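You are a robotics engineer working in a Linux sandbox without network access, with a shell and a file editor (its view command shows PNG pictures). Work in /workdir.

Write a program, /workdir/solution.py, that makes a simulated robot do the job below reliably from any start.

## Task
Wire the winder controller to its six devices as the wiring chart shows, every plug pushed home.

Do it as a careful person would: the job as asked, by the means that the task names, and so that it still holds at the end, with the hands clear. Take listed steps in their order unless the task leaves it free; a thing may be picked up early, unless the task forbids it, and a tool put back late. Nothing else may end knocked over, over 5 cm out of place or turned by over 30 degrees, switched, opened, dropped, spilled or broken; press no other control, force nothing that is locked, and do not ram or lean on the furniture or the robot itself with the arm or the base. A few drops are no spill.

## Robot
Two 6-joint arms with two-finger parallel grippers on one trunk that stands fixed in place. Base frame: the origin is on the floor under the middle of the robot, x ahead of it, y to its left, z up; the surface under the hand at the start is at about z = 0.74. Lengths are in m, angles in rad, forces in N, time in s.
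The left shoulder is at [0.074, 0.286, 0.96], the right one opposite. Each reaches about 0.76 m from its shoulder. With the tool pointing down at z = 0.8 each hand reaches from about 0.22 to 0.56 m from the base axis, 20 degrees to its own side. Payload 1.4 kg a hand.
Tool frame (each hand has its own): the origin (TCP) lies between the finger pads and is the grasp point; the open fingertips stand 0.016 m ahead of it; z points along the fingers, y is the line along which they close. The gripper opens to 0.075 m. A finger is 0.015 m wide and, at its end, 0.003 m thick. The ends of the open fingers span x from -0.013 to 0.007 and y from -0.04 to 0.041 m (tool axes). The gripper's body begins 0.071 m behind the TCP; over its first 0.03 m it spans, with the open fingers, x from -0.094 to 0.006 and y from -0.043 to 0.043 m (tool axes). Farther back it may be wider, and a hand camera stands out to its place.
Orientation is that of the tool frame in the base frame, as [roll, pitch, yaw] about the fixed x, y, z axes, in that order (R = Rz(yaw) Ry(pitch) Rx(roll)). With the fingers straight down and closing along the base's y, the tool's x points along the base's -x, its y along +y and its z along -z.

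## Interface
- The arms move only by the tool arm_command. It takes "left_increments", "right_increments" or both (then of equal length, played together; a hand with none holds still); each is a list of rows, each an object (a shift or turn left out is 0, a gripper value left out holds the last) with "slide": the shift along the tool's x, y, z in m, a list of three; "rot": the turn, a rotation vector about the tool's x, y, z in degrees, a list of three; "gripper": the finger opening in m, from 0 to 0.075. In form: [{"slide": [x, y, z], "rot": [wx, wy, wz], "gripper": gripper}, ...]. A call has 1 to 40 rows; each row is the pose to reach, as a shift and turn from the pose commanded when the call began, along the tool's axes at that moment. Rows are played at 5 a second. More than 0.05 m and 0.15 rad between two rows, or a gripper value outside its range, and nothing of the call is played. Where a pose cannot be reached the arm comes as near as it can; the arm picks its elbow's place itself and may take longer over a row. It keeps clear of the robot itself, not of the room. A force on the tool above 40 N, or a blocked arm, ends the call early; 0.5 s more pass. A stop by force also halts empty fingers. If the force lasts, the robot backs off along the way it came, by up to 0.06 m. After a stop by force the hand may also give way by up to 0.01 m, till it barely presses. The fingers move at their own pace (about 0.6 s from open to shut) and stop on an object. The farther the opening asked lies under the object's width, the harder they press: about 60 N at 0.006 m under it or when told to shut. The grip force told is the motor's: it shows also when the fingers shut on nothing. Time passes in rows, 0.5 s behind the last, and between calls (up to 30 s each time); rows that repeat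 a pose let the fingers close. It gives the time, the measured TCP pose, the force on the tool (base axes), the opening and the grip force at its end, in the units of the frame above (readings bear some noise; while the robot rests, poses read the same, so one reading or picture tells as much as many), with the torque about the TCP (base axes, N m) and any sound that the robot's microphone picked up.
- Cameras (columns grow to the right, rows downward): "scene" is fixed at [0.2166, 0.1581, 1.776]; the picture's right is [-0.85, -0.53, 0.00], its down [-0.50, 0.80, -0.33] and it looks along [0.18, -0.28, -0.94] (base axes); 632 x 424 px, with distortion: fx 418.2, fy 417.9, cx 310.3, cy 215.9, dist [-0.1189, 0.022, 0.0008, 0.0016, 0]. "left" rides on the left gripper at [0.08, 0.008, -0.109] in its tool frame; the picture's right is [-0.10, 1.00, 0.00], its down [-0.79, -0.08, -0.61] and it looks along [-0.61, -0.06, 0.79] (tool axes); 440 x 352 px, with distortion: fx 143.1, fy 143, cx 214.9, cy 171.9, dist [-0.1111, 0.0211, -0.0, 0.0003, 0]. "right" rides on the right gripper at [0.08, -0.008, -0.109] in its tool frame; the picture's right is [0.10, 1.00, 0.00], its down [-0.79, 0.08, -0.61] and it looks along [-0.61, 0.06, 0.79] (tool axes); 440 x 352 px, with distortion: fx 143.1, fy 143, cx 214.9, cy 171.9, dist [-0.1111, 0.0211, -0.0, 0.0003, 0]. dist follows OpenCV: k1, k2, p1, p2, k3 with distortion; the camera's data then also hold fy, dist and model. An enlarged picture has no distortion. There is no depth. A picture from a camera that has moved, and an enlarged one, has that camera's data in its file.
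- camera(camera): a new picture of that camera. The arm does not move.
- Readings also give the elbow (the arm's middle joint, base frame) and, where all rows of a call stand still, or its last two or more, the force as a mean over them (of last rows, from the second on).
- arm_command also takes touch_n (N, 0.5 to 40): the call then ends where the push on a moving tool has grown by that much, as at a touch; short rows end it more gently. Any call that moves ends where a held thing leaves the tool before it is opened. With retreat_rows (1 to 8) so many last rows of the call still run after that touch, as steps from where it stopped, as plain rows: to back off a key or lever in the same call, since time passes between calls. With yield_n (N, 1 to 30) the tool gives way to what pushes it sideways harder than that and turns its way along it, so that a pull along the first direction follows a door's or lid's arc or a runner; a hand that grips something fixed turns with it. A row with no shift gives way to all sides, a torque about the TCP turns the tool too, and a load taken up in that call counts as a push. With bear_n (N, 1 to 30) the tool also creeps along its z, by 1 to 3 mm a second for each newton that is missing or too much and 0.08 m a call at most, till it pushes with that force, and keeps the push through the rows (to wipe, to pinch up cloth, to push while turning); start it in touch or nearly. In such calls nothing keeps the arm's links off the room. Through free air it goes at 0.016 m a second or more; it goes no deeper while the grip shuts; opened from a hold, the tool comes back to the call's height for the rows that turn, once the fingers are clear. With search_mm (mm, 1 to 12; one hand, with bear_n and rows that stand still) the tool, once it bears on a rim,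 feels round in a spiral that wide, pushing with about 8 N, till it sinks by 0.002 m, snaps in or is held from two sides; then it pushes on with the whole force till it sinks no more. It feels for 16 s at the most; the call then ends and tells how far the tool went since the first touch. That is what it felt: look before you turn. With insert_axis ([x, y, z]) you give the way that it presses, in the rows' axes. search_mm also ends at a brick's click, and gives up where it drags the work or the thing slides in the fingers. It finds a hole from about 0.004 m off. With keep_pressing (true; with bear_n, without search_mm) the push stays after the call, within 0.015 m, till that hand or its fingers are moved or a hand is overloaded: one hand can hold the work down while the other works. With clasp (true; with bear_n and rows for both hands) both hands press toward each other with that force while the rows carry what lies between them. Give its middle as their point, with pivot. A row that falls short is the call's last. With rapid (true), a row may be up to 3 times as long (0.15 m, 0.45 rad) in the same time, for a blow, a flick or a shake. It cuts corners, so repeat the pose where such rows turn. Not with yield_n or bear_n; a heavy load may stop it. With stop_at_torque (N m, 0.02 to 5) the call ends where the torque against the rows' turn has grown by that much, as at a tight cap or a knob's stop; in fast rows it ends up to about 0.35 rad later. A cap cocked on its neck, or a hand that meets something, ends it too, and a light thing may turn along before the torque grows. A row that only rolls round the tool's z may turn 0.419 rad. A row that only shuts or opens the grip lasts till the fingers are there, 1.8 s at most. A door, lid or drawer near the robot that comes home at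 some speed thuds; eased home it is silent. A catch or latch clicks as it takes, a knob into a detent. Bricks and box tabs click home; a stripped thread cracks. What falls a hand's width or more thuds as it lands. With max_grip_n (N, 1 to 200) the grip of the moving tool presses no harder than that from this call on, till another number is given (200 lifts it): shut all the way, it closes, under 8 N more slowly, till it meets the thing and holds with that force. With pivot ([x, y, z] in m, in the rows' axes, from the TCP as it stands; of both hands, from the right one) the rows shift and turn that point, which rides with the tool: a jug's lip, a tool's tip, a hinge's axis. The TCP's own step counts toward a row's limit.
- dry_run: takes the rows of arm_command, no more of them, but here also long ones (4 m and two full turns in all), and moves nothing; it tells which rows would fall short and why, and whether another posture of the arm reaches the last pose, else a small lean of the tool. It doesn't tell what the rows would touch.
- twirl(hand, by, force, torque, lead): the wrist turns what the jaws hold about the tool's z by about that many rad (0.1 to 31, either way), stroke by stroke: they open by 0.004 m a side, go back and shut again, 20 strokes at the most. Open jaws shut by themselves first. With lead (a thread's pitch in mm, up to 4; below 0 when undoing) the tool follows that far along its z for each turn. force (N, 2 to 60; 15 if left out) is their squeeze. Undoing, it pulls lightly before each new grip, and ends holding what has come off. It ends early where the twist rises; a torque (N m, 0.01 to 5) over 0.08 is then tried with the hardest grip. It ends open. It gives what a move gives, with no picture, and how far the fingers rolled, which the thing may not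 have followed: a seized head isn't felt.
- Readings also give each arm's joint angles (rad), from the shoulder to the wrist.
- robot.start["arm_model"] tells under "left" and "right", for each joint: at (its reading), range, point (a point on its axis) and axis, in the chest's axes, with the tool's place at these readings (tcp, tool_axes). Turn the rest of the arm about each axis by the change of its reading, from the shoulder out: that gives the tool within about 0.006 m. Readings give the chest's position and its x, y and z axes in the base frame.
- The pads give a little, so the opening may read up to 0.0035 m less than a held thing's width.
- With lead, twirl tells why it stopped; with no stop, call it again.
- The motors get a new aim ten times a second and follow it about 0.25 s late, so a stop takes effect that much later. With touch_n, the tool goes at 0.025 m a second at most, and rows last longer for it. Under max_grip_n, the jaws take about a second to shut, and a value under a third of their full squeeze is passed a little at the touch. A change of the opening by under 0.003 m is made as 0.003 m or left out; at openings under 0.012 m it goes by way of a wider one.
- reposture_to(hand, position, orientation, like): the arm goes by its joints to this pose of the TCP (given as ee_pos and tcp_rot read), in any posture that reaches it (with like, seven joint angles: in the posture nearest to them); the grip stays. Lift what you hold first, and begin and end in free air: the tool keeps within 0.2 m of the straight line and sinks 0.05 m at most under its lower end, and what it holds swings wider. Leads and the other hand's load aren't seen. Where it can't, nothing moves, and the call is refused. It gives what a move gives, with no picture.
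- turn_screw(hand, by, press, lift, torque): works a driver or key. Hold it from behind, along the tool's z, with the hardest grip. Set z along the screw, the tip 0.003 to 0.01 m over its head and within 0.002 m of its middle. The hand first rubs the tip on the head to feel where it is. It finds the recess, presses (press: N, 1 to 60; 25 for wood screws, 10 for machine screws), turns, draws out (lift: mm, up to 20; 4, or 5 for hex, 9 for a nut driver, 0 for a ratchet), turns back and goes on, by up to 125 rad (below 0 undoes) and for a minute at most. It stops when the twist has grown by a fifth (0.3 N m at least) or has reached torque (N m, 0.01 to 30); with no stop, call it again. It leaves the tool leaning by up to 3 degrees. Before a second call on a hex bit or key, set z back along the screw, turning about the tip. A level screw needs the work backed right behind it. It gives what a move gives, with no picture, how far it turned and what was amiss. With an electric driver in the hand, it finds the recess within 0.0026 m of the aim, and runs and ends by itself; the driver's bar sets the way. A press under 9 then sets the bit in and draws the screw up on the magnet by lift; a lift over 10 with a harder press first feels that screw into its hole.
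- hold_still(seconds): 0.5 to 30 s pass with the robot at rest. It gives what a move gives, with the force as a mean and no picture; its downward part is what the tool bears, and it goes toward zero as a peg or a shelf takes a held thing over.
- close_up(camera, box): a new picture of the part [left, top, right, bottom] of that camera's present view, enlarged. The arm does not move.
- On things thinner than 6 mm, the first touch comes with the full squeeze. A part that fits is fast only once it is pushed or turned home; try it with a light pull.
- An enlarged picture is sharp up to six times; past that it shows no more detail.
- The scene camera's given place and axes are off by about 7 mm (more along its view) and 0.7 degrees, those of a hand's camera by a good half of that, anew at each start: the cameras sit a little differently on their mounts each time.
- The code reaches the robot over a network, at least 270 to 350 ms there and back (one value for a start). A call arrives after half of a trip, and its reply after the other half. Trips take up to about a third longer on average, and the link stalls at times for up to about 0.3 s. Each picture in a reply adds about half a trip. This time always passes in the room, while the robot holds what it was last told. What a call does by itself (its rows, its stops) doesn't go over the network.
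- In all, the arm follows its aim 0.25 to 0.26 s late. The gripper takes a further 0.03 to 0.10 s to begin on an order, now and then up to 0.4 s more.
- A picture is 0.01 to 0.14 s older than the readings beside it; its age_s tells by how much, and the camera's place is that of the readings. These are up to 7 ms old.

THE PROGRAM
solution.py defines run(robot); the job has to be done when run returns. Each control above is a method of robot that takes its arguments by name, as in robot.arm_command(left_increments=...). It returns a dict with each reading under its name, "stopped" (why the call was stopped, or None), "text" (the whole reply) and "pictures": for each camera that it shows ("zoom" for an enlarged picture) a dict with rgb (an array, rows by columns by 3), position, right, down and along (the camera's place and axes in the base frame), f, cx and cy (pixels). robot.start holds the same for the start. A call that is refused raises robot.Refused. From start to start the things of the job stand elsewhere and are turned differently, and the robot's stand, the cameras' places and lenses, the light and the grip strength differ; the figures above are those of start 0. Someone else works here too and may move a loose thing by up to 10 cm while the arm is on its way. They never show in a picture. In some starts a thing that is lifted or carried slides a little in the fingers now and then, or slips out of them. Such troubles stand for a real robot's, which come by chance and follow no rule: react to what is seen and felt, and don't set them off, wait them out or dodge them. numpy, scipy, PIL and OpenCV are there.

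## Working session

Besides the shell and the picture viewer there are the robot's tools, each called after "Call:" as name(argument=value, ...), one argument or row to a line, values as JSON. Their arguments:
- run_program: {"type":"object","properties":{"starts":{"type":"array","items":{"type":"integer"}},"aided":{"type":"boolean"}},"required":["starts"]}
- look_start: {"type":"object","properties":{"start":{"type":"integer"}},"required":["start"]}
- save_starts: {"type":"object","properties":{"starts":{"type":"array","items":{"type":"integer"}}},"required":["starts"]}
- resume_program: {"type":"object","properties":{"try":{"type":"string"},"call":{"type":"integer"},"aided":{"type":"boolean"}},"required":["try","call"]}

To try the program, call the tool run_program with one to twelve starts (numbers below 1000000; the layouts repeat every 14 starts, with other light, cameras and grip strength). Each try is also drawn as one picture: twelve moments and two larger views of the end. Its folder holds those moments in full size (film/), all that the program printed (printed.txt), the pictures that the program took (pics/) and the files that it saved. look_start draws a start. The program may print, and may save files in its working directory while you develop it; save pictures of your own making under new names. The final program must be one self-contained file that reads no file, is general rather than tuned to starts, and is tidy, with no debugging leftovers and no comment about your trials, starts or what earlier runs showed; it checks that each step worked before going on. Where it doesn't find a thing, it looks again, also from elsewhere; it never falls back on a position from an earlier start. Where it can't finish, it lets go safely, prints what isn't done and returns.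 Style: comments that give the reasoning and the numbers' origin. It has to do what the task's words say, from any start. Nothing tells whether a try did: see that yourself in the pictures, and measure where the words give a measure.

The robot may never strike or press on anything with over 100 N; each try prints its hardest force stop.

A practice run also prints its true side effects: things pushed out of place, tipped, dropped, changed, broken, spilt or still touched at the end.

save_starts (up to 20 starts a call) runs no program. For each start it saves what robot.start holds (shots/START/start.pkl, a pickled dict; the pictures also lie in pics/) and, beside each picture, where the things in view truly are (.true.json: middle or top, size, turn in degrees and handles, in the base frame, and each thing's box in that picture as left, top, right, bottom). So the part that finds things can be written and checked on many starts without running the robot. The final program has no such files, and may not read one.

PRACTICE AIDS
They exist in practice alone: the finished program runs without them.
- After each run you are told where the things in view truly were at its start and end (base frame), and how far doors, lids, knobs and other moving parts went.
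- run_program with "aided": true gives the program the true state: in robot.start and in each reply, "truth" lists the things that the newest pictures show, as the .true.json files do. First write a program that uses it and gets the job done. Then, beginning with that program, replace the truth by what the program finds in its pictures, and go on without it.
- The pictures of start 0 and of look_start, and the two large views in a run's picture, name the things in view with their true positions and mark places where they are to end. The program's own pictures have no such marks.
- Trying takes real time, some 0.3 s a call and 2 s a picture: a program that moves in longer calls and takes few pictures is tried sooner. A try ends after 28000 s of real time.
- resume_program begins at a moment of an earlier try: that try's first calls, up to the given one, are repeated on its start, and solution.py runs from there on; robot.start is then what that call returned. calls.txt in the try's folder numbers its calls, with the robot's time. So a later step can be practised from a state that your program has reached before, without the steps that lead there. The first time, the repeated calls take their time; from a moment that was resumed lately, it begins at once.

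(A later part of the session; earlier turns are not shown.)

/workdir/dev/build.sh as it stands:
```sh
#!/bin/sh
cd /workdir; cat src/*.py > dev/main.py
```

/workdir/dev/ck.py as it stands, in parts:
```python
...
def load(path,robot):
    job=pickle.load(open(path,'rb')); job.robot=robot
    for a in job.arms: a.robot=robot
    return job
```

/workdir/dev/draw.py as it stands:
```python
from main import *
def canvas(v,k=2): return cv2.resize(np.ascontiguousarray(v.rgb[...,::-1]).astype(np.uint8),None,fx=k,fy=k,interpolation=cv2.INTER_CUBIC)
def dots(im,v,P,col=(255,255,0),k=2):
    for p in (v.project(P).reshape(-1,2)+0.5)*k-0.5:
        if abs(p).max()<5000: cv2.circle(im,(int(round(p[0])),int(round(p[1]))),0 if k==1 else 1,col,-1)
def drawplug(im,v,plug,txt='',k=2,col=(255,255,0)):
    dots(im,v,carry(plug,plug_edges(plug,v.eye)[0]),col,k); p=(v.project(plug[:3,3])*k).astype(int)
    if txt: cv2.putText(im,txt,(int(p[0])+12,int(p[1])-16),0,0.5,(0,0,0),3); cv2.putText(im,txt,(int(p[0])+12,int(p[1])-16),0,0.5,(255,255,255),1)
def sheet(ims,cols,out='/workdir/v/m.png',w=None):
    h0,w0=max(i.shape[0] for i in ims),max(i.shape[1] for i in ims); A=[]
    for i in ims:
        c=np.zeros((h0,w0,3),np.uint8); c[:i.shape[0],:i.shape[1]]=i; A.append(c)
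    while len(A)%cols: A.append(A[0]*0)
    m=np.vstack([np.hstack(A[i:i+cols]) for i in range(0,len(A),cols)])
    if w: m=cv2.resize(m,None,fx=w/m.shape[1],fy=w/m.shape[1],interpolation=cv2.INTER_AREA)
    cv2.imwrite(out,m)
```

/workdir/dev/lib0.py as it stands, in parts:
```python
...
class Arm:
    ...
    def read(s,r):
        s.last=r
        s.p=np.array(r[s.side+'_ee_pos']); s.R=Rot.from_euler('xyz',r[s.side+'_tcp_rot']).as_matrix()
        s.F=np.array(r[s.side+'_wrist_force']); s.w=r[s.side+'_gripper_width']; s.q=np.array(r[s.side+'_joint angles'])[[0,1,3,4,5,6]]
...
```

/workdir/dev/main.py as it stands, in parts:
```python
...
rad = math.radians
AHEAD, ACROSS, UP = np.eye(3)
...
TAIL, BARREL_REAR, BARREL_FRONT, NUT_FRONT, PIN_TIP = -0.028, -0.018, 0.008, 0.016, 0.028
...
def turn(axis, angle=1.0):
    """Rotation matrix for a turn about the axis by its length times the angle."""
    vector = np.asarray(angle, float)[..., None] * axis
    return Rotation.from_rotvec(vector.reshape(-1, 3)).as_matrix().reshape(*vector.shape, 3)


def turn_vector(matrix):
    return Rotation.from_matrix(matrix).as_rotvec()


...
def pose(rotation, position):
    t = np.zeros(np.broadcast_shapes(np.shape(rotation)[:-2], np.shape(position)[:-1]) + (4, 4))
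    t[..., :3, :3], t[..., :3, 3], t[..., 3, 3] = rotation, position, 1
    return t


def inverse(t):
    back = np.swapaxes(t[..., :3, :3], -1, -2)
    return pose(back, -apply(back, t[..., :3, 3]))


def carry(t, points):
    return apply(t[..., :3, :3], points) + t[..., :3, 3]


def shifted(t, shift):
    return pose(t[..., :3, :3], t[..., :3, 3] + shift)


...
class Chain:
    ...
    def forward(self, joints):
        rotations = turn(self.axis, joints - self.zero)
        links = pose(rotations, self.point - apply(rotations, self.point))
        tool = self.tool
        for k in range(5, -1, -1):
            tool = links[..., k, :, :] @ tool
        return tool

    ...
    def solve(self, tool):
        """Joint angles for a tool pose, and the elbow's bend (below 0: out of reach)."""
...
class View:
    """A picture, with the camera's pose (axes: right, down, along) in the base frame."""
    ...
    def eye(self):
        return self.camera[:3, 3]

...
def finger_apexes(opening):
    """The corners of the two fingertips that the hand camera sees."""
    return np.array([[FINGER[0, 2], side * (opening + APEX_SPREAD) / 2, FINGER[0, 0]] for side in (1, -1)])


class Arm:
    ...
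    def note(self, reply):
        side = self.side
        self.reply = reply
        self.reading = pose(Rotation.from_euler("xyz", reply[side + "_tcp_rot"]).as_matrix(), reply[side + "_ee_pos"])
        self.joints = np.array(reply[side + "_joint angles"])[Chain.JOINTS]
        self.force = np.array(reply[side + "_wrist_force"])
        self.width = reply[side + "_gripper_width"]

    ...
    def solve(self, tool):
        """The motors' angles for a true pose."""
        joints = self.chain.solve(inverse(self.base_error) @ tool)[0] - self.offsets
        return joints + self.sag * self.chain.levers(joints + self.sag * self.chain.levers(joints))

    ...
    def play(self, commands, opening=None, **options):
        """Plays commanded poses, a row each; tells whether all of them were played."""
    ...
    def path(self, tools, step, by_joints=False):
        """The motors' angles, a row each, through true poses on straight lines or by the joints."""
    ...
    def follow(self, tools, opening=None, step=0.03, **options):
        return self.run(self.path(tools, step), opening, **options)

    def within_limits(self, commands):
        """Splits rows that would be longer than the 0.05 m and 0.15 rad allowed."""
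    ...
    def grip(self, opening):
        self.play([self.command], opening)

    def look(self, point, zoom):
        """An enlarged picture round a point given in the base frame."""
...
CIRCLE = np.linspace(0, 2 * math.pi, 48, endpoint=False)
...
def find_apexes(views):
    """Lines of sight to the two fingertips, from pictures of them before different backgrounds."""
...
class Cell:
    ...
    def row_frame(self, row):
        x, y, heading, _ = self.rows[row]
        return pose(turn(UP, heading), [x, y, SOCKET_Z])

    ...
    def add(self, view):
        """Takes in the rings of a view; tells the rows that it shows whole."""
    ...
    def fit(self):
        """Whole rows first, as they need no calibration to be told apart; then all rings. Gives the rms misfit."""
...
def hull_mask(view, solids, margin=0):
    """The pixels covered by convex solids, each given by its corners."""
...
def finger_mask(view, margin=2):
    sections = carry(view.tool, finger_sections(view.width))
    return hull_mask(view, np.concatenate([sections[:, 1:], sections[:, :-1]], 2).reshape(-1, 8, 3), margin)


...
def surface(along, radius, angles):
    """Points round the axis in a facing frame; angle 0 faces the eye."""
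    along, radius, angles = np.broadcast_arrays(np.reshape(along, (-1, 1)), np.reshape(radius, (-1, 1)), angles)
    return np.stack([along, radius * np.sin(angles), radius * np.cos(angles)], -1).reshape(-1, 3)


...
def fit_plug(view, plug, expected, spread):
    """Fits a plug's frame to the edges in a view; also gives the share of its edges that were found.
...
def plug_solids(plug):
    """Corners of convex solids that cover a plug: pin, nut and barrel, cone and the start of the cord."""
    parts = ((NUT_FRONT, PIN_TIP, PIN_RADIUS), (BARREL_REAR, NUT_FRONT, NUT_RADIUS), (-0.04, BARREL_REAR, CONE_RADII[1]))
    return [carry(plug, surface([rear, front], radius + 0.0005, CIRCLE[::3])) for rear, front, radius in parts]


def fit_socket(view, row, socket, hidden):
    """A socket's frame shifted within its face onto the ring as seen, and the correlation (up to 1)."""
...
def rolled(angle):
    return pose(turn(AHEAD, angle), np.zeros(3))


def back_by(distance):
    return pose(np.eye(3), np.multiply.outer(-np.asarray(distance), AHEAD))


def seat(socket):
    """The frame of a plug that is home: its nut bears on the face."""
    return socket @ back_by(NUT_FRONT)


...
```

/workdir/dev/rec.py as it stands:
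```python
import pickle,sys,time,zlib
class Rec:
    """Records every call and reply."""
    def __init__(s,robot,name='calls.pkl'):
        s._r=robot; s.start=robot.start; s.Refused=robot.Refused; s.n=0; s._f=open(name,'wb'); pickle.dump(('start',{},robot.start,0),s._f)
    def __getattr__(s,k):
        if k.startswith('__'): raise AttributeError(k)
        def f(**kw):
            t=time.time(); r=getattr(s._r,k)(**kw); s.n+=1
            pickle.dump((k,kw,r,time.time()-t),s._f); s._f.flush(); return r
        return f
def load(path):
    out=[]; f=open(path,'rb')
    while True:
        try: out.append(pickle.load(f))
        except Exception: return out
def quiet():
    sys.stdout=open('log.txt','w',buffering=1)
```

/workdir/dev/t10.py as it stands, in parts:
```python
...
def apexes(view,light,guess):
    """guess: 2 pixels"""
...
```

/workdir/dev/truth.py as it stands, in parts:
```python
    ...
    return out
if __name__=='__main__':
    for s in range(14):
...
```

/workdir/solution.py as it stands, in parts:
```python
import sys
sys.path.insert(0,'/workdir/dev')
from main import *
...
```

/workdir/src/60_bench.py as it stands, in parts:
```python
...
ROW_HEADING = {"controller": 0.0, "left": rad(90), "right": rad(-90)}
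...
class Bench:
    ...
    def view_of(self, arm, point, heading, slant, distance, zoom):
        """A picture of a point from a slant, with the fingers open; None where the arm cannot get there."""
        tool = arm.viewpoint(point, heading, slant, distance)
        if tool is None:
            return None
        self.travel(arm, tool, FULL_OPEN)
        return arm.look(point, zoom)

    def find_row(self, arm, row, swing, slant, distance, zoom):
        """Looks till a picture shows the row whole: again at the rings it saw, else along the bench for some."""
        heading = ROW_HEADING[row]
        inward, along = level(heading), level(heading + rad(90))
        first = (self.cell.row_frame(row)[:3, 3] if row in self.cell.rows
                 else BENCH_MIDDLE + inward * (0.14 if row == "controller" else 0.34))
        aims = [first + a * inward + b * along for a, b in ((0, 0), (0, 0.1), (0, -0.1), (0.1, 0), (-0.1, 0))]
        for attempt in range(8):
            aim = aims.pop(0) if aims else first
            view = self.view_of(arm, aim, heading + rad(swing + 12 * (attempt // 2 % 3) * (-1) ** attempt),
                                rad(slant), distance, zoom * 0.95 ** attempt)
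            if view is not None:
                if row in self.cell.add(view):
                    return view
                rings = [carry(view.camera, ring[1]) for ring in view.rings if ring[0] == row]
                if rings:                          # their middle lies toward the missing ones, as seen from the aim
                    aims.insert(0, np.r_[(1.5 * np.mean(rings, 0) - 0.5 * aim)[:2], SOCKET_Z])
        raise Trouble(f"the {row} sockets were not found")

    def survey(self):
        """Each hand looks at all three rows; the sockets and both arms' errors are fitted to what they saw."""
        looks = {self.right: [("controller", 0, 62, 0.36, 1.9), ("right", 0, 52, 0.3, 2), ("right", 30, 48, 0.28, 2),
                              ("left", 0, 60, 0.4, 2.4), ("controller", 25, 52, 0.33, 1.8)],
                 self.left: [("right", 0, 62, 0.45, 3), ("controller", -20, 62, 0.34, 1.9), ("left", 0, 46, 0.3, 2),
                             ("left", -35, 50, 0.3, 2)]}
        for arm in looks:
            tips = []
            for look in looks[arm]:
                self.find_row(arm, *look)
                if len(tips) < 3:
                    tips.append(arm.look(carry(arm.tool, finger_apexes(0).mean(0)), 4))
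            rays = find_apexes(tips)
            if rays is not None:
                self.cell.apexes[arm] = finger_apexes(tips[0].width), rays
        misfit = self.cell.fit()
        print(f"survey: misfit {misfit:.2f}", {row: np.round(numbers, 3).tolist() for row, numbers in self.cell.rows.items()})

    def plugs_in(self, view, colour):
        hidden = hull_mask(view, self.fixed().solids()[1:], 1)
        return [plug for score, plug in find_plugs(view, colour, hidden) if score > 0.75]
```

```bash
cd /workdir && cat runs/009_start0/calls.txt | tr '\n' ';'; ls runs/009_start0/pics | tr '\n' ' '; cat dev/mont.py; python3 dev/mont.py v/m.png 4 1600 $(ls runs/009_start0/pics/*zoom*.png | tail -12)
```

```text
1 3.3 s arm_command;2 6.2 s arm_command;3 6.5 s close_up;4 7.1 s close_up;5 11.5 s arm_command;6 11.9 s close_up;7 12.5 s close_up;8 15.0 s arm_command;9 15.4 s close_up;10 15.9 s close_up;11 22.2 s arm_command;12 22.6 s close_up;13 26.2 s arm_command;14 26.7 s close_up;15 28.7 s arm_command;16 29.1 s close_up;17 31.0 s arm_command;18 31.3 s close_up;19 33.6 s arm_command;20 34.0 s close_up;21 36.6 s arm_command;22 37.0 s close_up;23 40.3 s arm_command;24 40.6 s close_up;25 43.5 s arm_command;26 43.8 s close_up;27 45.5 s arm_command;28 45.9 s close_up;000_left.json 000_left.png 000_right.json 000_right.png 000_scene.json 000_scene.png 004_zoom.json 004_zoom.png 005_zoom.json 005_zoom.png 008_zoom.json 008_zoom.png 009_zoom.json 009_zoom.png 011_zoom.json 011_zoom.png 012_zoom.json 012_zoom.png 015_zoom.json 015_zoom.png 017_zoom.json 017_zoom.png 020_zoom.json 020_zoom.png 022_zoom.json 022_zoom.png 024_zoom.json 024_zoom.png 027_zoom.json 027_zoom.png 030_zoom.json 030_zoom.png 032_zoom.json 032_zoom.png 035_zoom.json 035_zoom.png import sys,cv2,numpy as np,os
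# mont.py out cols width files...
out,cols,w=sys.argv[1],int(sys.argv[2]),int(sys.argv[3]); a=[]
for f in sys.argv[4:]:
    im=cv2.imread(f); h=int(w*0.8); s=min(w/im.shape[1],h/im.shape[0]); im=cv2.resize(im,None,fx=s,fy=s,interpolation=cv2.INTER_AREA if s<1 else cv2.INTER_CUBIC)
    c=np.zeros((h,w,3),np.uint8); c[:im.shape[0],:im.shape[1]]=im[:h,:w]; cv2.putText(c,os.path.basename(f)[:-4],(3,14),0,0.5,(255,255,0),1); a.append(c)
while len(a)%cols: a.append(a[0]*0)
cv2.imwrite(out,np.vstack([np.hstack(a[i:i+cols]) for i in range(0,len(a),cols)]))
```

View /workdir/v/m.png

```text
read_image /workdir/v/m.png failed: ret.returncode=1, ret.stderr=b'convert: the picture is 6400x3840 pixels; each side may be at most 4096\n'
```

```bash
cd /workdir && python3 dev/mont.py v/m.png 4 400 $(ls runs/009_start0/pics/*zoom*.png | tail -12)
```

```text
(no output)
```

View /workdir/v/m.png

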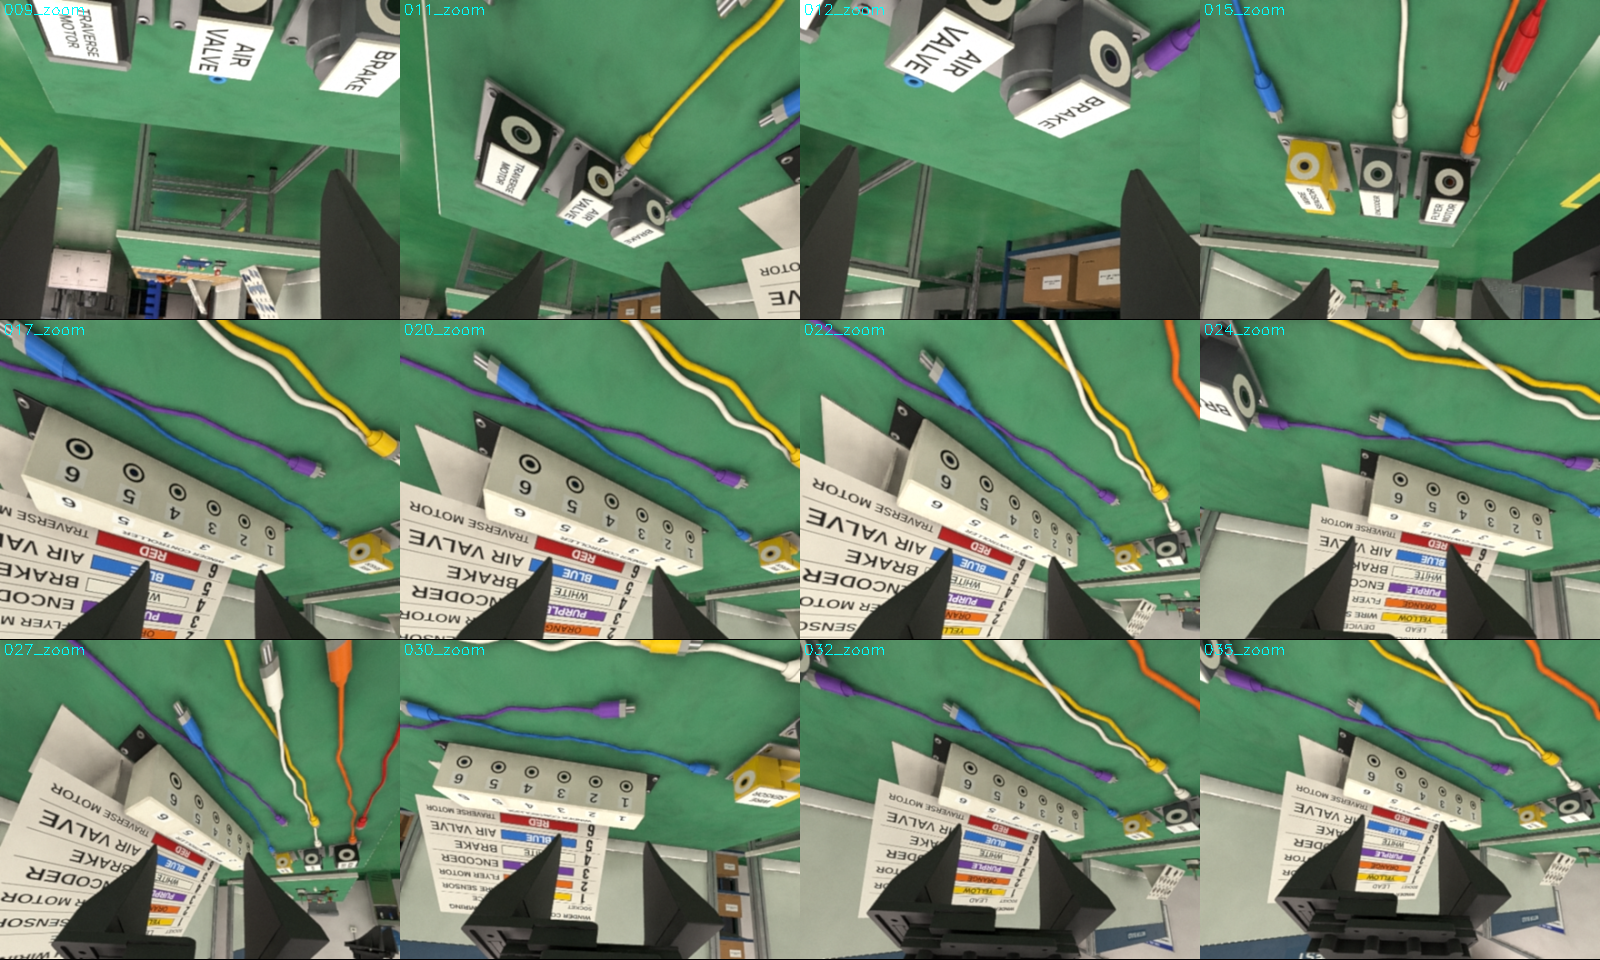

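```bash
cd /workdir && python3 - <<'EOF'
import re
s=open('src/60_bench.py').read()
old=s[s.index("    def survey(self):"):s.index("    def plugs_in(")]
new='''    def survey(self):
        """Each hand looks at all three rows; the sockets and both arms' errors are fitted to what they saw."""
        # Row, swing off its heading and slant (degrees), distance, zoom. A swung look need not show the row whole.
        looks = {self.right: [("controller", 0, 62, 0.36, 1.9), ("controller", 20, 52, 0.3, 2), ("right", 0, 52, 0.3, 2),
                              ("right", 30, 48, 0.28, 2), ("left", 0, 60, 0.4, 2.4)],
                 self.left: [("right", 0, 62, 0.45, 3), ("controller", -20, 62, 0.34, 1.9), ("left", 0, 46, 0.3, 2),
                             ("left", -35, 50, 0.3, 2)]}
        for arm in looks:
            tips = []
            for row, swing, slant, distance, zoom in looks[arm]:
                if swing == 0:
                    self.find_row(arm, row, slant, distance, zoom)
                elif view := self.view_of(arm, self.cell.row_frame(row)[:3, 3], ROW_HEADING[row] + rad(swing),
                                          rad(slant), distance, zoom):
                    self.cell.add(view)
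                if len(tips) < 3:
                    tips.append(arm.look(carry(arm.tool, finger_apexes(0).mean(0)), 4))
            rays = find_apexes(tips)
            if rays is not None:
                self.cell.apexes[arm] = finger_apexes(tips[0].width), rays
        misfit = self.cell.fit()
        print(f"survey: misfit {misfit:.2f}", {row: np.round(numbers, 3).tolist() for row, numbers in self.cell.rows.items()})

'''
s=s.replace(old,new).replace("def find_row(self, arm, row, swing, slant, distance, zoom)","def find_row(self, arm, row, slant, distance, zoom)").replace("heading + rad(swing + 12 *","heading + rad(12 *")
open('src/60_bench.py','w').write(s)
EOF
sh dev/build.sh
```

```text
(no output)
```

Call:
run_program(
  starts=[0],
)

```text
start 0: the program ran to its end; ended at 75 s after 39 calls; force stops 0; side effects: cw blue lead b is still touched; picture: runs/010_start0/film.png
truly, at the start (base frame, m): orange lead middle [0.342, -0.021, 0.743]; orange plug middle [0.319, 0.212, 0.748], turned 5.0 degrees; orange plug middle [0.364, -0.254, 0.748], turned -174.0 degrees; purple lead middle [0.52, -0.221, 0.743]; purple plug middle [0.467, 0.007, 0.748], turned 13.0 degrees; purple plug middle [0.573, -0.448, 0.748], turned -167.0 degrees; yellow lead middle [0.425, -0.181, 0.743]; yellow plug middle [0.401, 0.052, 0.748], turned 6.0 degrees; yellow plug middle [0.448, -0.413, 0.748], turned -175.0 degrees; red lead middle [0.302, -0.123, 0.743]; red plug middle [0.311, 0.111, 0.748], turned -2.0 degrees; red plug middle [0.292, -0.357, 0.748], turned 178.0 degrees; blue lead middle [0.527, -0.051, 0.743]; blue plug middle [0.537, 0.183, 0.748], turned -3.0 degrees; blue plug middle [0.516, -0.284, 0.749], turned 175.0 degrees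; white lead middle [0.416, -0.035, 0.744]
truly, at the end (base frame, m): orange lead middle [0.342, -0.021, 0.743]; orange plug middle [0.319, 0.212, 0.748], turned 5.0 degrees; orange plug middle [0.364, -0.254, 0.748], turned -174.0 degrees; purple lead middle [0.516, -0.221, 0.743]; purple plug middle [0.467, 0.007, 0.748], turned 13.0 degrees; purple plug middle [0.573, -0.448, 0.748], turned -166.0 degrees; yellow lead middle [0.425, -0.181, 0.743]; yellow plug middle [0.401, 0.052, 0.748], turned 6.0 degrees; yellow plug middle [0.448, -0.413, 0.748], turned -175.0 degrees; red lead middle [0.302, -0.123, 0.743]; red plug middle [0.311, 0.111, 0.748], turned -2.0 degrees; red plug middle [0.292, -0.357, 0.748], turned 178.0 degrees; blue lead middle [0.462, -0.173, 0.754]; blue plug middle [0.516, 0.055, 0.748], turned -13.0 degrees; blue plug middle [0.424, -0.401, 0.78], turned 180.0 degrees; white lead middle [0.416, -0.035, 0.744]
```

```bash
cd /workdir && cat runs/010_start0/log.txt; cat > dev/showv.py <<'EOF'
import sys,pickle; sys.path.insert(0,'/workdir/dev')
from draw import *
def mk(rec):
    tag,rgb,cam,tool,f,c,w,k=rec
    v=View.__new__(View); v.rgb=rgb.astype(np.float32); v.camera,v.tool,v.f,v.centre,v.width,v.dist=cam,tool,f,c,w,np.zeros(5); return tag,v,k
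def show(recs,cols=3,w=1600,out='/workdir/v/m.png'):
    ims=[]
    for r in recs:
        tag,v,k=mk(r); im=canvas(v)
        if 'plug' in k: drawplug(im,v,k['plug'])
        if 'socket' in k:
            for r_ in (0.0056,0.0094,0.0132,0.0177): dots(im,v,carry(k['socket'],surface(0,r_,CIRCLE)),(255,0,255))
        cv2.putText(im,tag,(5,25),0,0.9,(255,255,0),2); ims.append(im)
    sheet(ims,cols,out,w)
if __name__=='__main__':
    V=pickle.load(open(sys.argv[1],'rb')); a=sys.argv[2:]
    show(V[slice(*map(int,a[1:3]))] if len(a)>2 else V,int(a[0]) if a else 3)
EOF
python3 dev/showv.py runs/010_start0/views.pkl 2
```

```text
survey: misfit 0.59 {'controller': [0.568, -0.103, -0.009, -0.002], 'right': [0.42, -0.443, -1.585, -0.005], 'left': [0.425, 0.238, 1.575, -0.002]}
checkpoint survey after call 26
plug [ 515.2 -286.3  748.5]
grasp [35.  8. 12.  0.] 1.5163601364489936
1
hover [ 512.2 -288.4  750.2] 0.88
down [-0.8 -0.7  1.2] [-0.2  0.3  3.6] None
width 0.0148 time: 67.7
left_ee_pos: [0.2515, 0.456, 0.9973]
left_tcp_rot: [-3.112, -0.019, -2.597]
left_wrist_force: [-2.6, -2.1, -1.4]
left_mean force: [-2.06, -2.22, -1.65]
left_torque: [0.07, -0.01, 0.04]
left_gripper_width: 0.0751
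left_gripper_force: 0.1
left_joint angles: [-0.677, 0.093, 0.0, 1.663, 1.408, 1.545, -0.134]
left_elbow: [0.095, 0.3279, 1.2231]
right_ee_pos: [0.5141, -0.273, 0.757]
right_tcp_rot: [2.969, 0.565, 1.59]
right_wrist_force: [-0.2, 0.9, 1.9]
right_mean force: [-0.57, 0.45, 2.3]
right_torque: [-0.01, 0.08, -0.05]
right_gripper_width: 0.0148
right_gripper_force: 60.3
right_joint angles: [0.18, 0.841, 0.0, 1.576, 0.623, 2.152, 1.651]
right_elbow: [0.2732, -0.2611, 1.1359]
right joints allow a turn about the tool's z of: [0.349, -3.84]
chest position: [0.0, -0.0002, 0.9601]
chest axes: [[1.0, 0.0, 0.0], [0.0, 1.0, 0.0], [0.0, 0.0, 1.0]]
width 0.0148
in hand [ 0.5 -0.2  1.3] [0.  1.6 0.3] 0.8805970149253731
near: plug moved [-0.8  0.   0.2] 0.9365079365079365 socket [ 0.  -0.6  0.8] 0.9364776015281677 tip in socket [-9.8 -1.  -1.9] [-0.5  0.2  0.4]
checkpoint near after call 39
```

View /workdir/v/m.png

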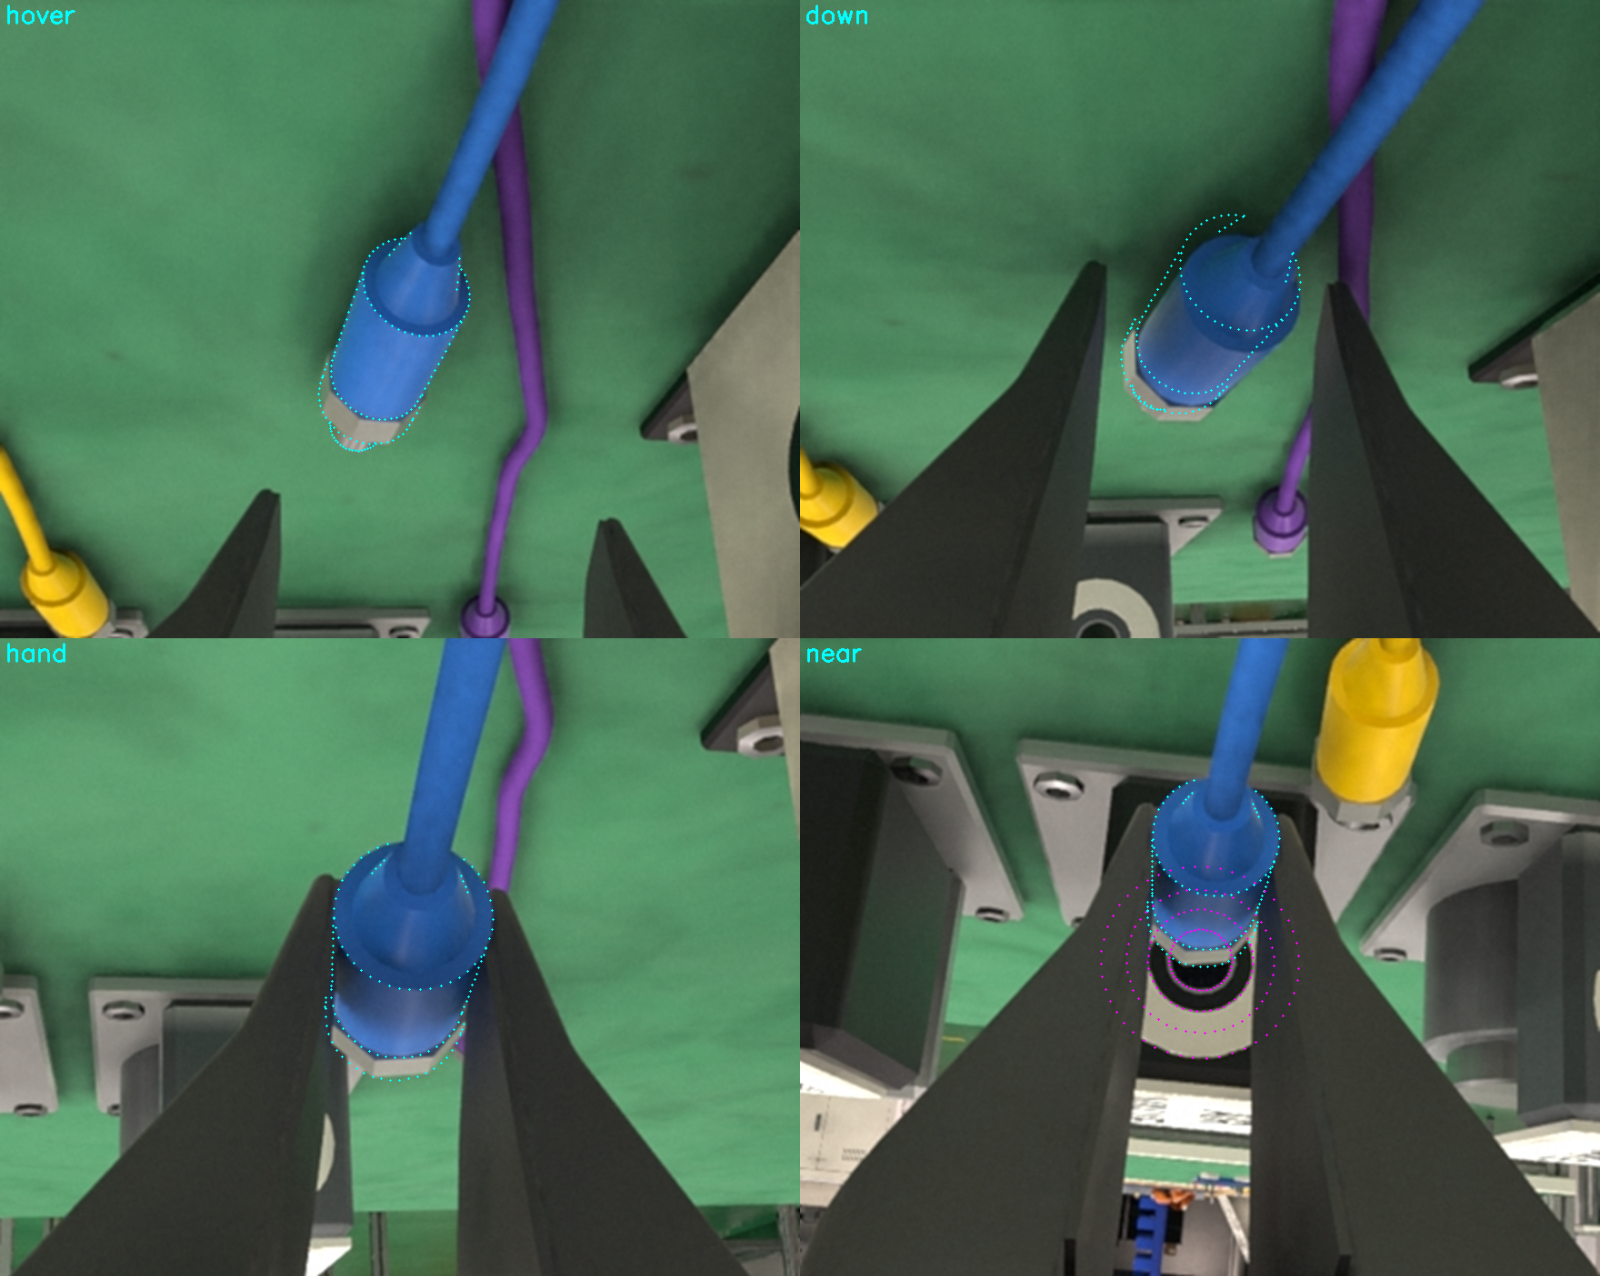

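```bash
cd /workdir && cat > solution.py <<'EOF'
import sys
sys.path.insert(0,'/workdir/dev')
from main import *
import rec,pickle,ck
np.set_printoptions(precision=1,suppress=True,linewidth=200)
def run(robot):
    robot=rec.Rec(robot); rec.quiet(); V=[]
    B=ck.load('/workdir/runs/010_start0/near.ck',robot); a=B.right; S,held,roll,name=(B.x[k] for k in ('S','held','roll','name'))
    def keep(v,tag,**k): V.append((tag,v.rgb.astype(np.uint8),v.camera,v.tool,v.f,v.centre,v.width,k)); pickle.dump(V,open('views.pkl','wb'))
    def at(back): return seat(S)@back_by(back)@rolled(roll)@inverse(held)
    def see(tag):
        v=a.look(S[:3,3],4); exp=v.tool@held; p,sh=fit_plug(v,exp,exp,np.array([0.003,0.0007,0.002,0.1,0.03]))
        S2,sc=fit_socket(v,name[0],S,finger_mask(v)|hull_mask(v,plug_solids(p),1)); keep(v,tag,plug=p,socket=S2)
        r=a.reply; extra=[l for l in r['text'].split('\n') if not l.startswith(('left','right','chest','time'))]
        print(tag,'F',a.force@S[:3,:3],'mean',np.array(r.get('right_mean force',[0,0,0]))@S[:3,:3],'| read tip',carry(inverse(S)@exp,[PIN_TIP,0,0])*1000,np.degrees(turn_vector((inverse(S)@exp)[:3,:3])),'| moved',(inverse(exp)@p)[:3,3]*1000,np.degrees(turn_vector((inverse(exp)@p)[:3,:3])),'%.2f'%sh,'socket',(inverse(S)@S2)[:3,3]*1000,'%.2f'%sc,'w',a.width,r['stopped'],extra)
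    a.follow([at(0.04)],step=0.01); a.follow([at(0.016)],step=0.005); see('16')
    for b in (0.008,0.0,-0.01,-0.02,-0.03,-0.04,-0.05):
        a.follow([at(b)],step=0.004); see('%d'%(b*1000))
        if a.reply['stopped']: break
    a.follow([at(0.0)],step=0.01); see('relax')
    a.grip(0.035); see('open')
    a.follow([shifted(at(0.03),0.03*UP)],step=0.01); see('away')
EOF
```

```text
(no output)
```

Call:
resume_program(
  try="010_start0",
  call=39,
)

```text
start 0: the program ran to its end; ended at 106 s after 23 calls; force stops 0; side effects: none; picture: runs/011_start0/film.png
truly, at the start (base frame, m): orange lead middle [0.342, -0.021, 0.743]; orange plug middle [0.319, 0.212, 0.748], turned 5.0 degrees; orange plug middle [0.364, -0.254, 0.748], turned -174.0 degrees; purple lead middle [0.52, -0.221, 0.743]; purple plug middle [0.467, 0.007, 0.748], turned 13.0 degrees; purple plug middle [0.573, -0.448, 0.748], turned -167.0 degrees; yellow lead middle [0.425, -0.181, 0.743]; yellow plug middle [0.401, 0.052, 0.748], turned 6.0 degrees; yellow plug middle [0.448, -0.413, 0.748], turned -175.0 degrees; red lead middle [0.302, -0.123, 0.743]; red plug middle [0.311, 0.111, 0.748], turned -2.0 degrees; red plug middle [0.292, -0.357, 0.748], turned 178.0 degrees; blue lead middle [0.527, -0.051, 0.743]; blue plug middle [0.537, 0.183, 0.748], turned -3.0 degrees; blue plug middle [0.516, -0.284, 0.749], turned 175.0 degrees; white lead middle [0.416, -0.035, 0.744]
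truly, at the end (base frame, m): orange lead middle [0.342, -0.021, 0.743]; orange plug middle [0.319, 0.212, 0.748], turned 5.0 degrees; orange plug middle [0.364, -0.254, 0.748], turned -174.0 degrees; purple lead middle [0.516, -0.221, 0.743]; purple plug middle [0.467, 0.007, 0.748], turned 13.0 degrees; purple plug middle [0.573, -0.448, 0.748], turned -166.0 degrees; yellow lead middle [0.425, -0.181, 0.743]; yellow plug middle [0.401, 0.052, 0.748], turned 6.0 degrees; yellow plug middle [0.448, -0.413, 0.748], turned -175.0 degrees; red lead middle [0.302, -0.123, 0.743]; red plug middle [0.311, 0.111, 0.748], turned -2.0 degrees; red plug middle [0.292, -0.357, 0.748], turned 178.0 degrees; blue lead middle [0.46, -0.187, 0.748]; blue plug middle [0.514, 0.04, 0.748], turned -12.0 degrees; blue plug middle [0.425, -0.415, 0.777], turned 178.0 degrees; white lead middle [0.416, -0.035, 0.744]
```

```bash
cd /workdir && cat runs/011_start0/log.txt; python3 dev/showv.py runs/011_start0/views.pkl 4
```

```text
16 F [-0.5  6.8 -2.3] mean [0. 0. 0.] | read tip [-2.8 -1.9 -0.4] [-0.4  0.   0.1] | moved [-0.2 -0.1 -0. ] [-0.   0.2 -0.2] 0.95 socket [0. 0. 0.] 0.97 w 0.0148 None []
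8 F [-1.7  2.9 -1.2] mean [0. 0. 0.] | read tip [ 1.7 -2.6 -0.9] [-0.5  0.6  0.3] | moved [ 0.  -0.1 -0.1] [ 0.   0.1 -0.3] 0.95 socket [0.  0.  0.4] 0.96 w 0.0148 None []
0 F [-3.6 -5.6  1. ] mean [0. 0. 0.] | read tip [ 1.9 -2.  -2.6] [-0.9  1.5  1. ] | moved [-0.1 -0.1 -0.1] [ 0.   0.3 -0.3] 0.95 socket [0. 0. 0.] 0.95 w 0.0148 None []
-10 F [-8.9 -0.5  4.3] mean [0. 0. 0.] | read tip [ 3.3 -0.1 -2. ] [-1.5  2.3  2.3] | moved [-0.2 -0.   0. ] [-0.   0.2 -0.2] 0.95 socket [0. 0. 0.] 0.97 w 0.0148 None []
-20 F [-10.8   2.2   7.3] mean [0. 0. 0.] | read tip [ 4.6 -0.3 -2.5] [-1.8  3.8  3.1] | moved [-0.1 -0.1 -0.1] [ 0.   0.1 -0.4] 1.00 socket [ 0.  -0.6  0. ] 0.97 w 0.0148 None []
-30 F [-11.4  -1.4   9.8] mean [0. 0. 0.] | read tip [ 5.1 -0.1 -2.7] [-2.   5.5  3.9] | moved [-0.2 -0.1  0. ] [ 0.  -0.1 -0.2] 0.94 socket [ 0.  -0.6  0.4] 0.97 w 0.0148 None []
-40 F [-14.9  -3.2  10.4] mean [0. 0. 0.] | read tip [ 5.9  0.3 -3. ] [-2.4  6.9  4.9] | moved [-0.2  0.   0.1] [-0.  -0.3 -0. ] 0.94 socket [ 0.  -0.4  0.4] 0.98 w 0.0148 None []
-50 F [-17.8  -3.8  12.5] mean [0. 0. 0.] | read tip [ 6.7  0.6 -3.3] [-2.7  9.   5.8] | moved [-0.3  0.   0.2] [-0.  -0.7  0.1] 0.90 socket [ 0.  -0.6  0.8] 0.98 w 0.0148 None []
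relax F [-1.3  1.5  3. ] mean [0. 0. 0.] | read tip [ 5.5 -0.6 -1.8] [-0.   1.6  0.3] | moved [-0.1 -0.   0.4] [-0.  -2.7 -0.1] 0.97 socket [ 0.  -1.   0.2] 0.99 w 0.0148 None []
open F [ 0.1 -0.3  0.9] mean [-0.5  0.6  1.3] | read tip [ 8.8 -0.9  0.1] [-0.1  0.4  0.2] | moved [2.4 0.  1.2] [-0.   1.9  1. ] 0.55 socket [-0.  -0.8  0. ] 0.91 w 0.0347 None []
away F [ 0.5  2.3 -2.9] mean [0. 0. 0.] | read tip [-18.5   0.3  30.5] [-0.3  0.3 -0.1] | moved [ 0.4 -0.5  0. ] [-0.  -0.1  0. ] 0.32 socket [-0.   0.4 -0.2] 0.91 w 0.0347 None []
```

View /workdir/v/m.png

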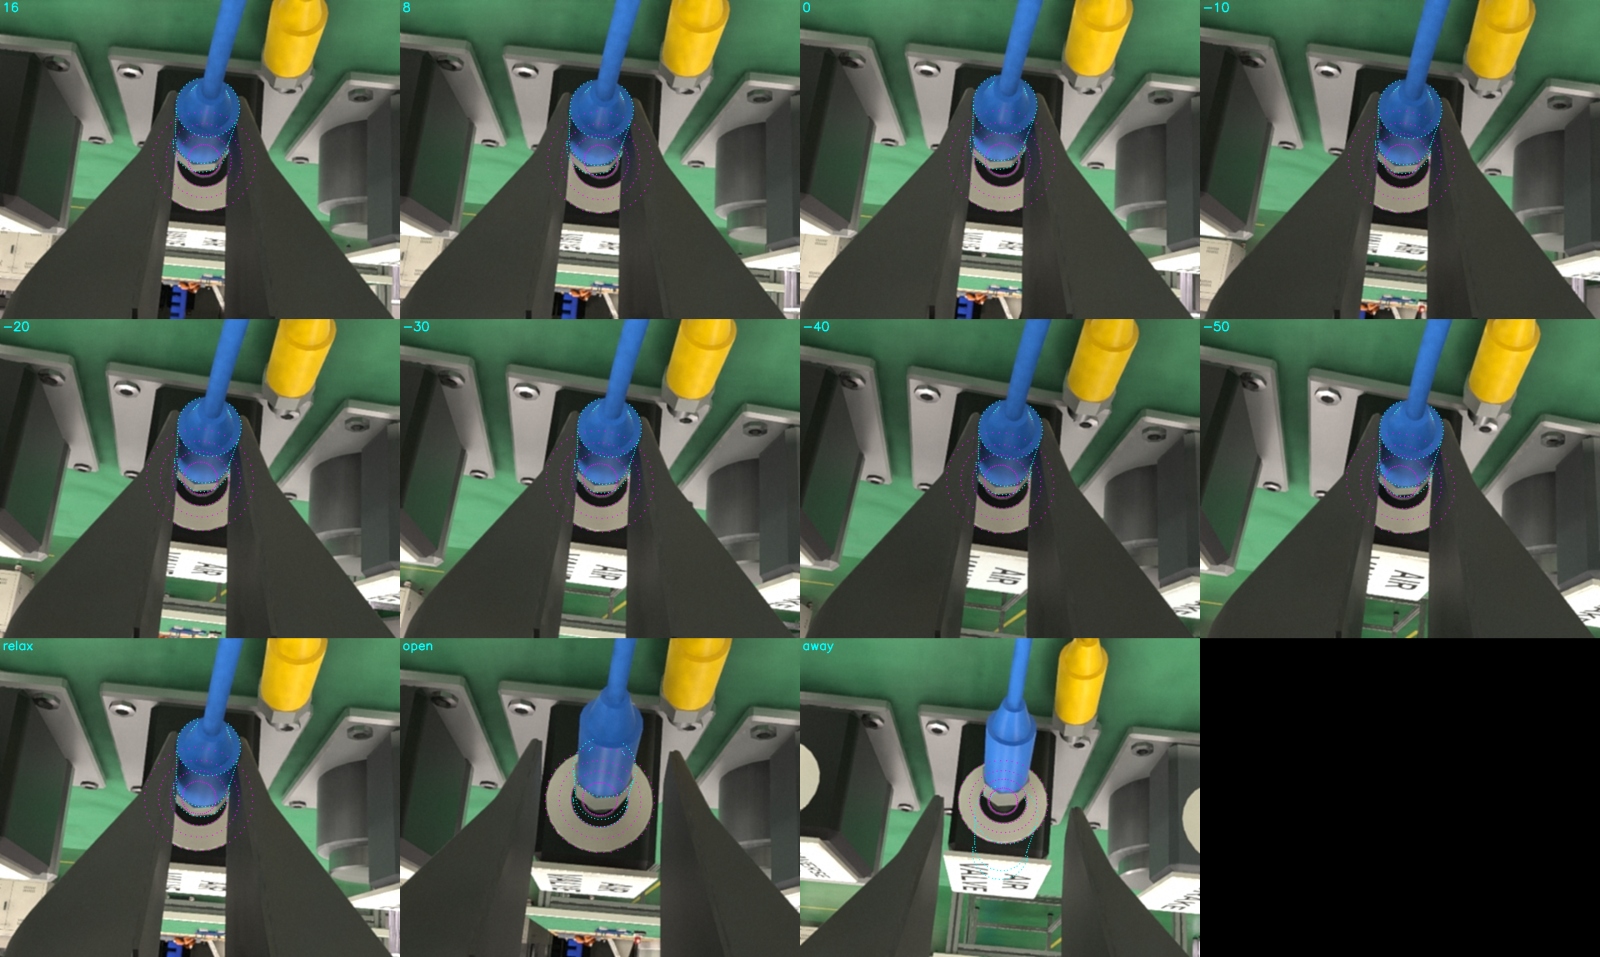

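```bash
cd /workdir && cat > dev/t23.py <<'EOF'
import sys,pickle; sys.path.insert(0,'dev')
from main import *
import rec,ck
np.set_printoptions(precision=2,suppress=True,linewidth=200)
B=ck.load('runs/010_start0/near.ck',None); a=B.right
C=rec.load('runs/011_start0/calls.pkl'); cmd=a.command.copy(); D=[];T=[]
def jac(q):
    t0=a.chain.forward(q); t=a.chain.forward(q+1e-5*np.eye(6))
    return np.concatenate([(t[:,:3,3]-t0[:3,3]),turn_vector(t[:,:3,:3]@t0[:3,:3].T)],1).T/1e-5
for k,kw,r,_ in C[1:]:
    if k!='arm_command': continue
    row=kw['right_increments'][-1]; cmd=cmd@pose(turn(np.radians(row['rot'])),row['slide']); a.note(r)
    qc=a.chain.solve(cmd)[0]; q=a.chain.solve(a.reading)[0]; tau=-jac(q).T@np.r_[a.force,r['right_torque']]
    print('dq',(qc-q)*1000,'tau',tau,'F',a.force,r['right_torque']); D.append(qc-q); T.append(tau)
D,T=np.array(D),np.array(T)
for j in range(6): print(j,np.polyfit(D[:9,j],T[:9,j],1),np.corrcoef(D[:9,j],T[:9,j])[0,1])
print(jac(q))
EOF
python3 dev/t23.py
```

```text
dq [  6.2    5.38   5.7  -10.5    9.05   2.65] tau [ 0.52 -0.05 -0.35 -0.23 -0.17  0.06] F [-1.2 -1.3  0.3] [0.06, -0.04, 0.04]
dq [ -3.03 -12.94   8.86  -8.53   6.15  -2.76] tau [-0.81  0.35  2.17  1.57  0.43 -0.3 ] F [ 6.8  0.4 -2.3] [0.09, -0.02, 0.01]
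dq [ -6.71  -9.66   5.28 -15.16   5.67  -5.59] tau [-0.87 -0.    0.76  0.58  0.36 -0.14] F [ 2.9  1.7 -1.2] [-0.04, 0.04, -0.04]
dq [-20.45   9.82  -9.97 -27.98  31.74  -9.34] tau [-0.75 -0.6  -2.06 -1.33  0.32  0.19] F [-5.5  3.7  1. ] [-0.09, -0.05, -0.03]
dq [-37.62  14.44   1.01 -47.59  44.01  -3.89] tau [-3.04  1.28  0.31 -0.3   0.87 -0.11] F [-0.4  8.9  4.3] [-0.32, 0.01, -0.15]
dq [-48.82  21.09  17.85 -65.18  69.9   -4.75] tau [-4.07  2.67  1.79  0.22  1.03 -0.14] F [ 2.4 10.8  7.3] [-0.42, 0.11, -0.1]
dq [-58.97  30.08  16.33 -82.43  98.09  -5.82] tau [-3.92  2.98  0.9  -0.59  1.06 -0.02] F [-1.2 11.4  9.8] [-0.33, 0.04, -0.09]
dq [-72.25  37.41  10.11 -99.38 119.68  -3.98] tau [-4.94  2.9   0.17 -1.08  1.5  -0.04] F [-3.  14.9 10.4] [-0.43, -0.06, -0.14]
dq [ -79.09   42.59    1.54 -124.37  152.62   -1.93] tau [-5.9   3.32  0.   -1.51  1.82 -0.03] F [-3.5 17.9 12.5] [-0.53, 0.09, -0.21]
dq [ -2.5   15.81   9.74 -17.7   33.97   1.92] tau [-0.69  1.18  1.04  0.24  0.19  0.04] F [1.5 1.3 3. ] [0.11, 0.1, 0.06]
dq [ -2.01  17.37   7.77 -13.89  14.18   4.57] tau [ 0.04  0.21  0.02 -0.12  0.02  0.07] F [-0.3 -0.1  0.9] [0.1, 0.05, 0.03]
dq [  3.97 -17.11   1.87  -4.86  12.79   6.56] tau [-0.02 -0.67  0.24  0.55  0.15 -0.1 ] F [ 2.3 -0.5 -2.9] [0.04, -0.02, 0.02]
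0 [69.88 -0.15] 0.9798647310629386
1 [67.95  0.38] 0.8539290791220665
2 [117.67  -0.33] 0.8029335405181689
3 [15.43  0.53] 0.6582820954725739
4 [10.97  0.15] 0.9387402938690996
5 [-8.01 -0.09] -0.1889437369212894
[[ 0.08 -0.14 -0.37 -0.24 -0.01  0.04]
 [ 0.37  0.01  0.02  0.01 -0.16 -0.  ]
 [ 0.   -0.35 -0.22 -0.    0.06  0.  ]
 [ 0.    0.06  0.06  0.06 -1.   -0.01]
 [ 0.    1.    1.    1.    0.06 -0.57]
 [ 1.   -0.    0.    0.   -0.02 -0.82]]
```

```bash
cd /workdir && cat > dev/exp_head.py <<'EOF'
import sys
sys.path.insert(0,'/workdir/dev')
from main import *
import rec,pickle,ck
np.set_printoptions(precision=1,suppress=True,linewidth=250)
KP=np.array([80,80,80,10,10,10.])
class X:
    def __init__(s,robot,path,side='right'):
        s.robot=rec.Rec(robot); rec.quiet(); s.V=[]
        s.B=ck.load(path,s.robot); s.a=getattr(s.B,side); s.__dict__.update(s.B.x)
    def keep(s,v,tag,**k): s.V.append((tag,v.rgb.astype(np.uint8),v.camera,v.tool,v.f,v.centre,v.width,k)); pickle.dump(s.V,open('views.pkl','wb'))
    def at(s,back): return seat(s.S)@back_by(back)@rolled(s.roll)@inverse(s.held)
    def see(s,tag):
        a,S=s.a,s.S
        v=a.look(S[:3,3],4); exp=v.tool@s.held; p,sh=fit_plug(v,exp,exp,np.array([0.003,0.0007,0.002,0.1,0.03]))
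        S2,sc=fit_socket(v,s.name[0],S,finger_mask(v)|hull_mask(v,plug_solids(p),1)); s.keep(v,tag,plug=p,socket=S2)
        r=a.reply; extra=[l for l in r['text'].split('\n') if not l.startswith(('left','right','chest','time'))]
        print(tag,'F',np.array(r.get(a.side+'_mean force',a.force))@S[:3,:3],'| tip',carry(inverse(S)@exp,[PIN_TIP,0,0])*1000,np.degrees(turn_vector((inverse(S)@exp)[:3,:3])),'| moved',(inverse(exp)@p)[:3,3]*1000,np.degrees(turn_vector((inverse(exp)@p)[:3,:3])),'%.2f'%sh,'socket',(inverse(S)@S2)[:3,3]*1000,'%.2f'%sc,'w',a.width,r['stopped'],extra)
    def wound(s,tool,force):
        a=s.a; q=a.solve(tool); pt=carry(inverse(tool),s.S[:3,3])
        t=carry(a.chain.forward(q+1e-5*np.eye(7,6)),pt)
        return q+((t[:6]-t[6])/1e-5)@s.S[:3,0]*force/KP
EOF
cat > solution.py <<'EOF'
import sys
sys.path.insert(0,'/workdir/dev')
from exp_head import *
def run(robot):
    x=X(robot,'/workdir/runs/010_start0/near.ck'); a=x.a
    a.follow([x.at(0.04)],step=0.01); a.follow([x.at(0.016)],step=0.005); x.see('16')
    a.follow([x.at(0.004)],step=0.004); x.see('4')
    for F in (4,8,12,16,20,24,28):
        q=x.wound(x.at(0.0),F); print(q*1000)
        a.play(a.within_limits([a.chain.forward(q)]*3)); x.see('F%d'%F)
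        if a.reply['stopped']: break
    a.play(a.within_limits([a.chain.forward(x.wound(x.at(0.0),0))]*3)); x.see('relax')
    a.grip(0.035); x.see('open')
    a.follow([shifted(x.at(0.03),0.03*UP)],step=0.01); x.see('away')
EOF
```

```text
(no output)
```

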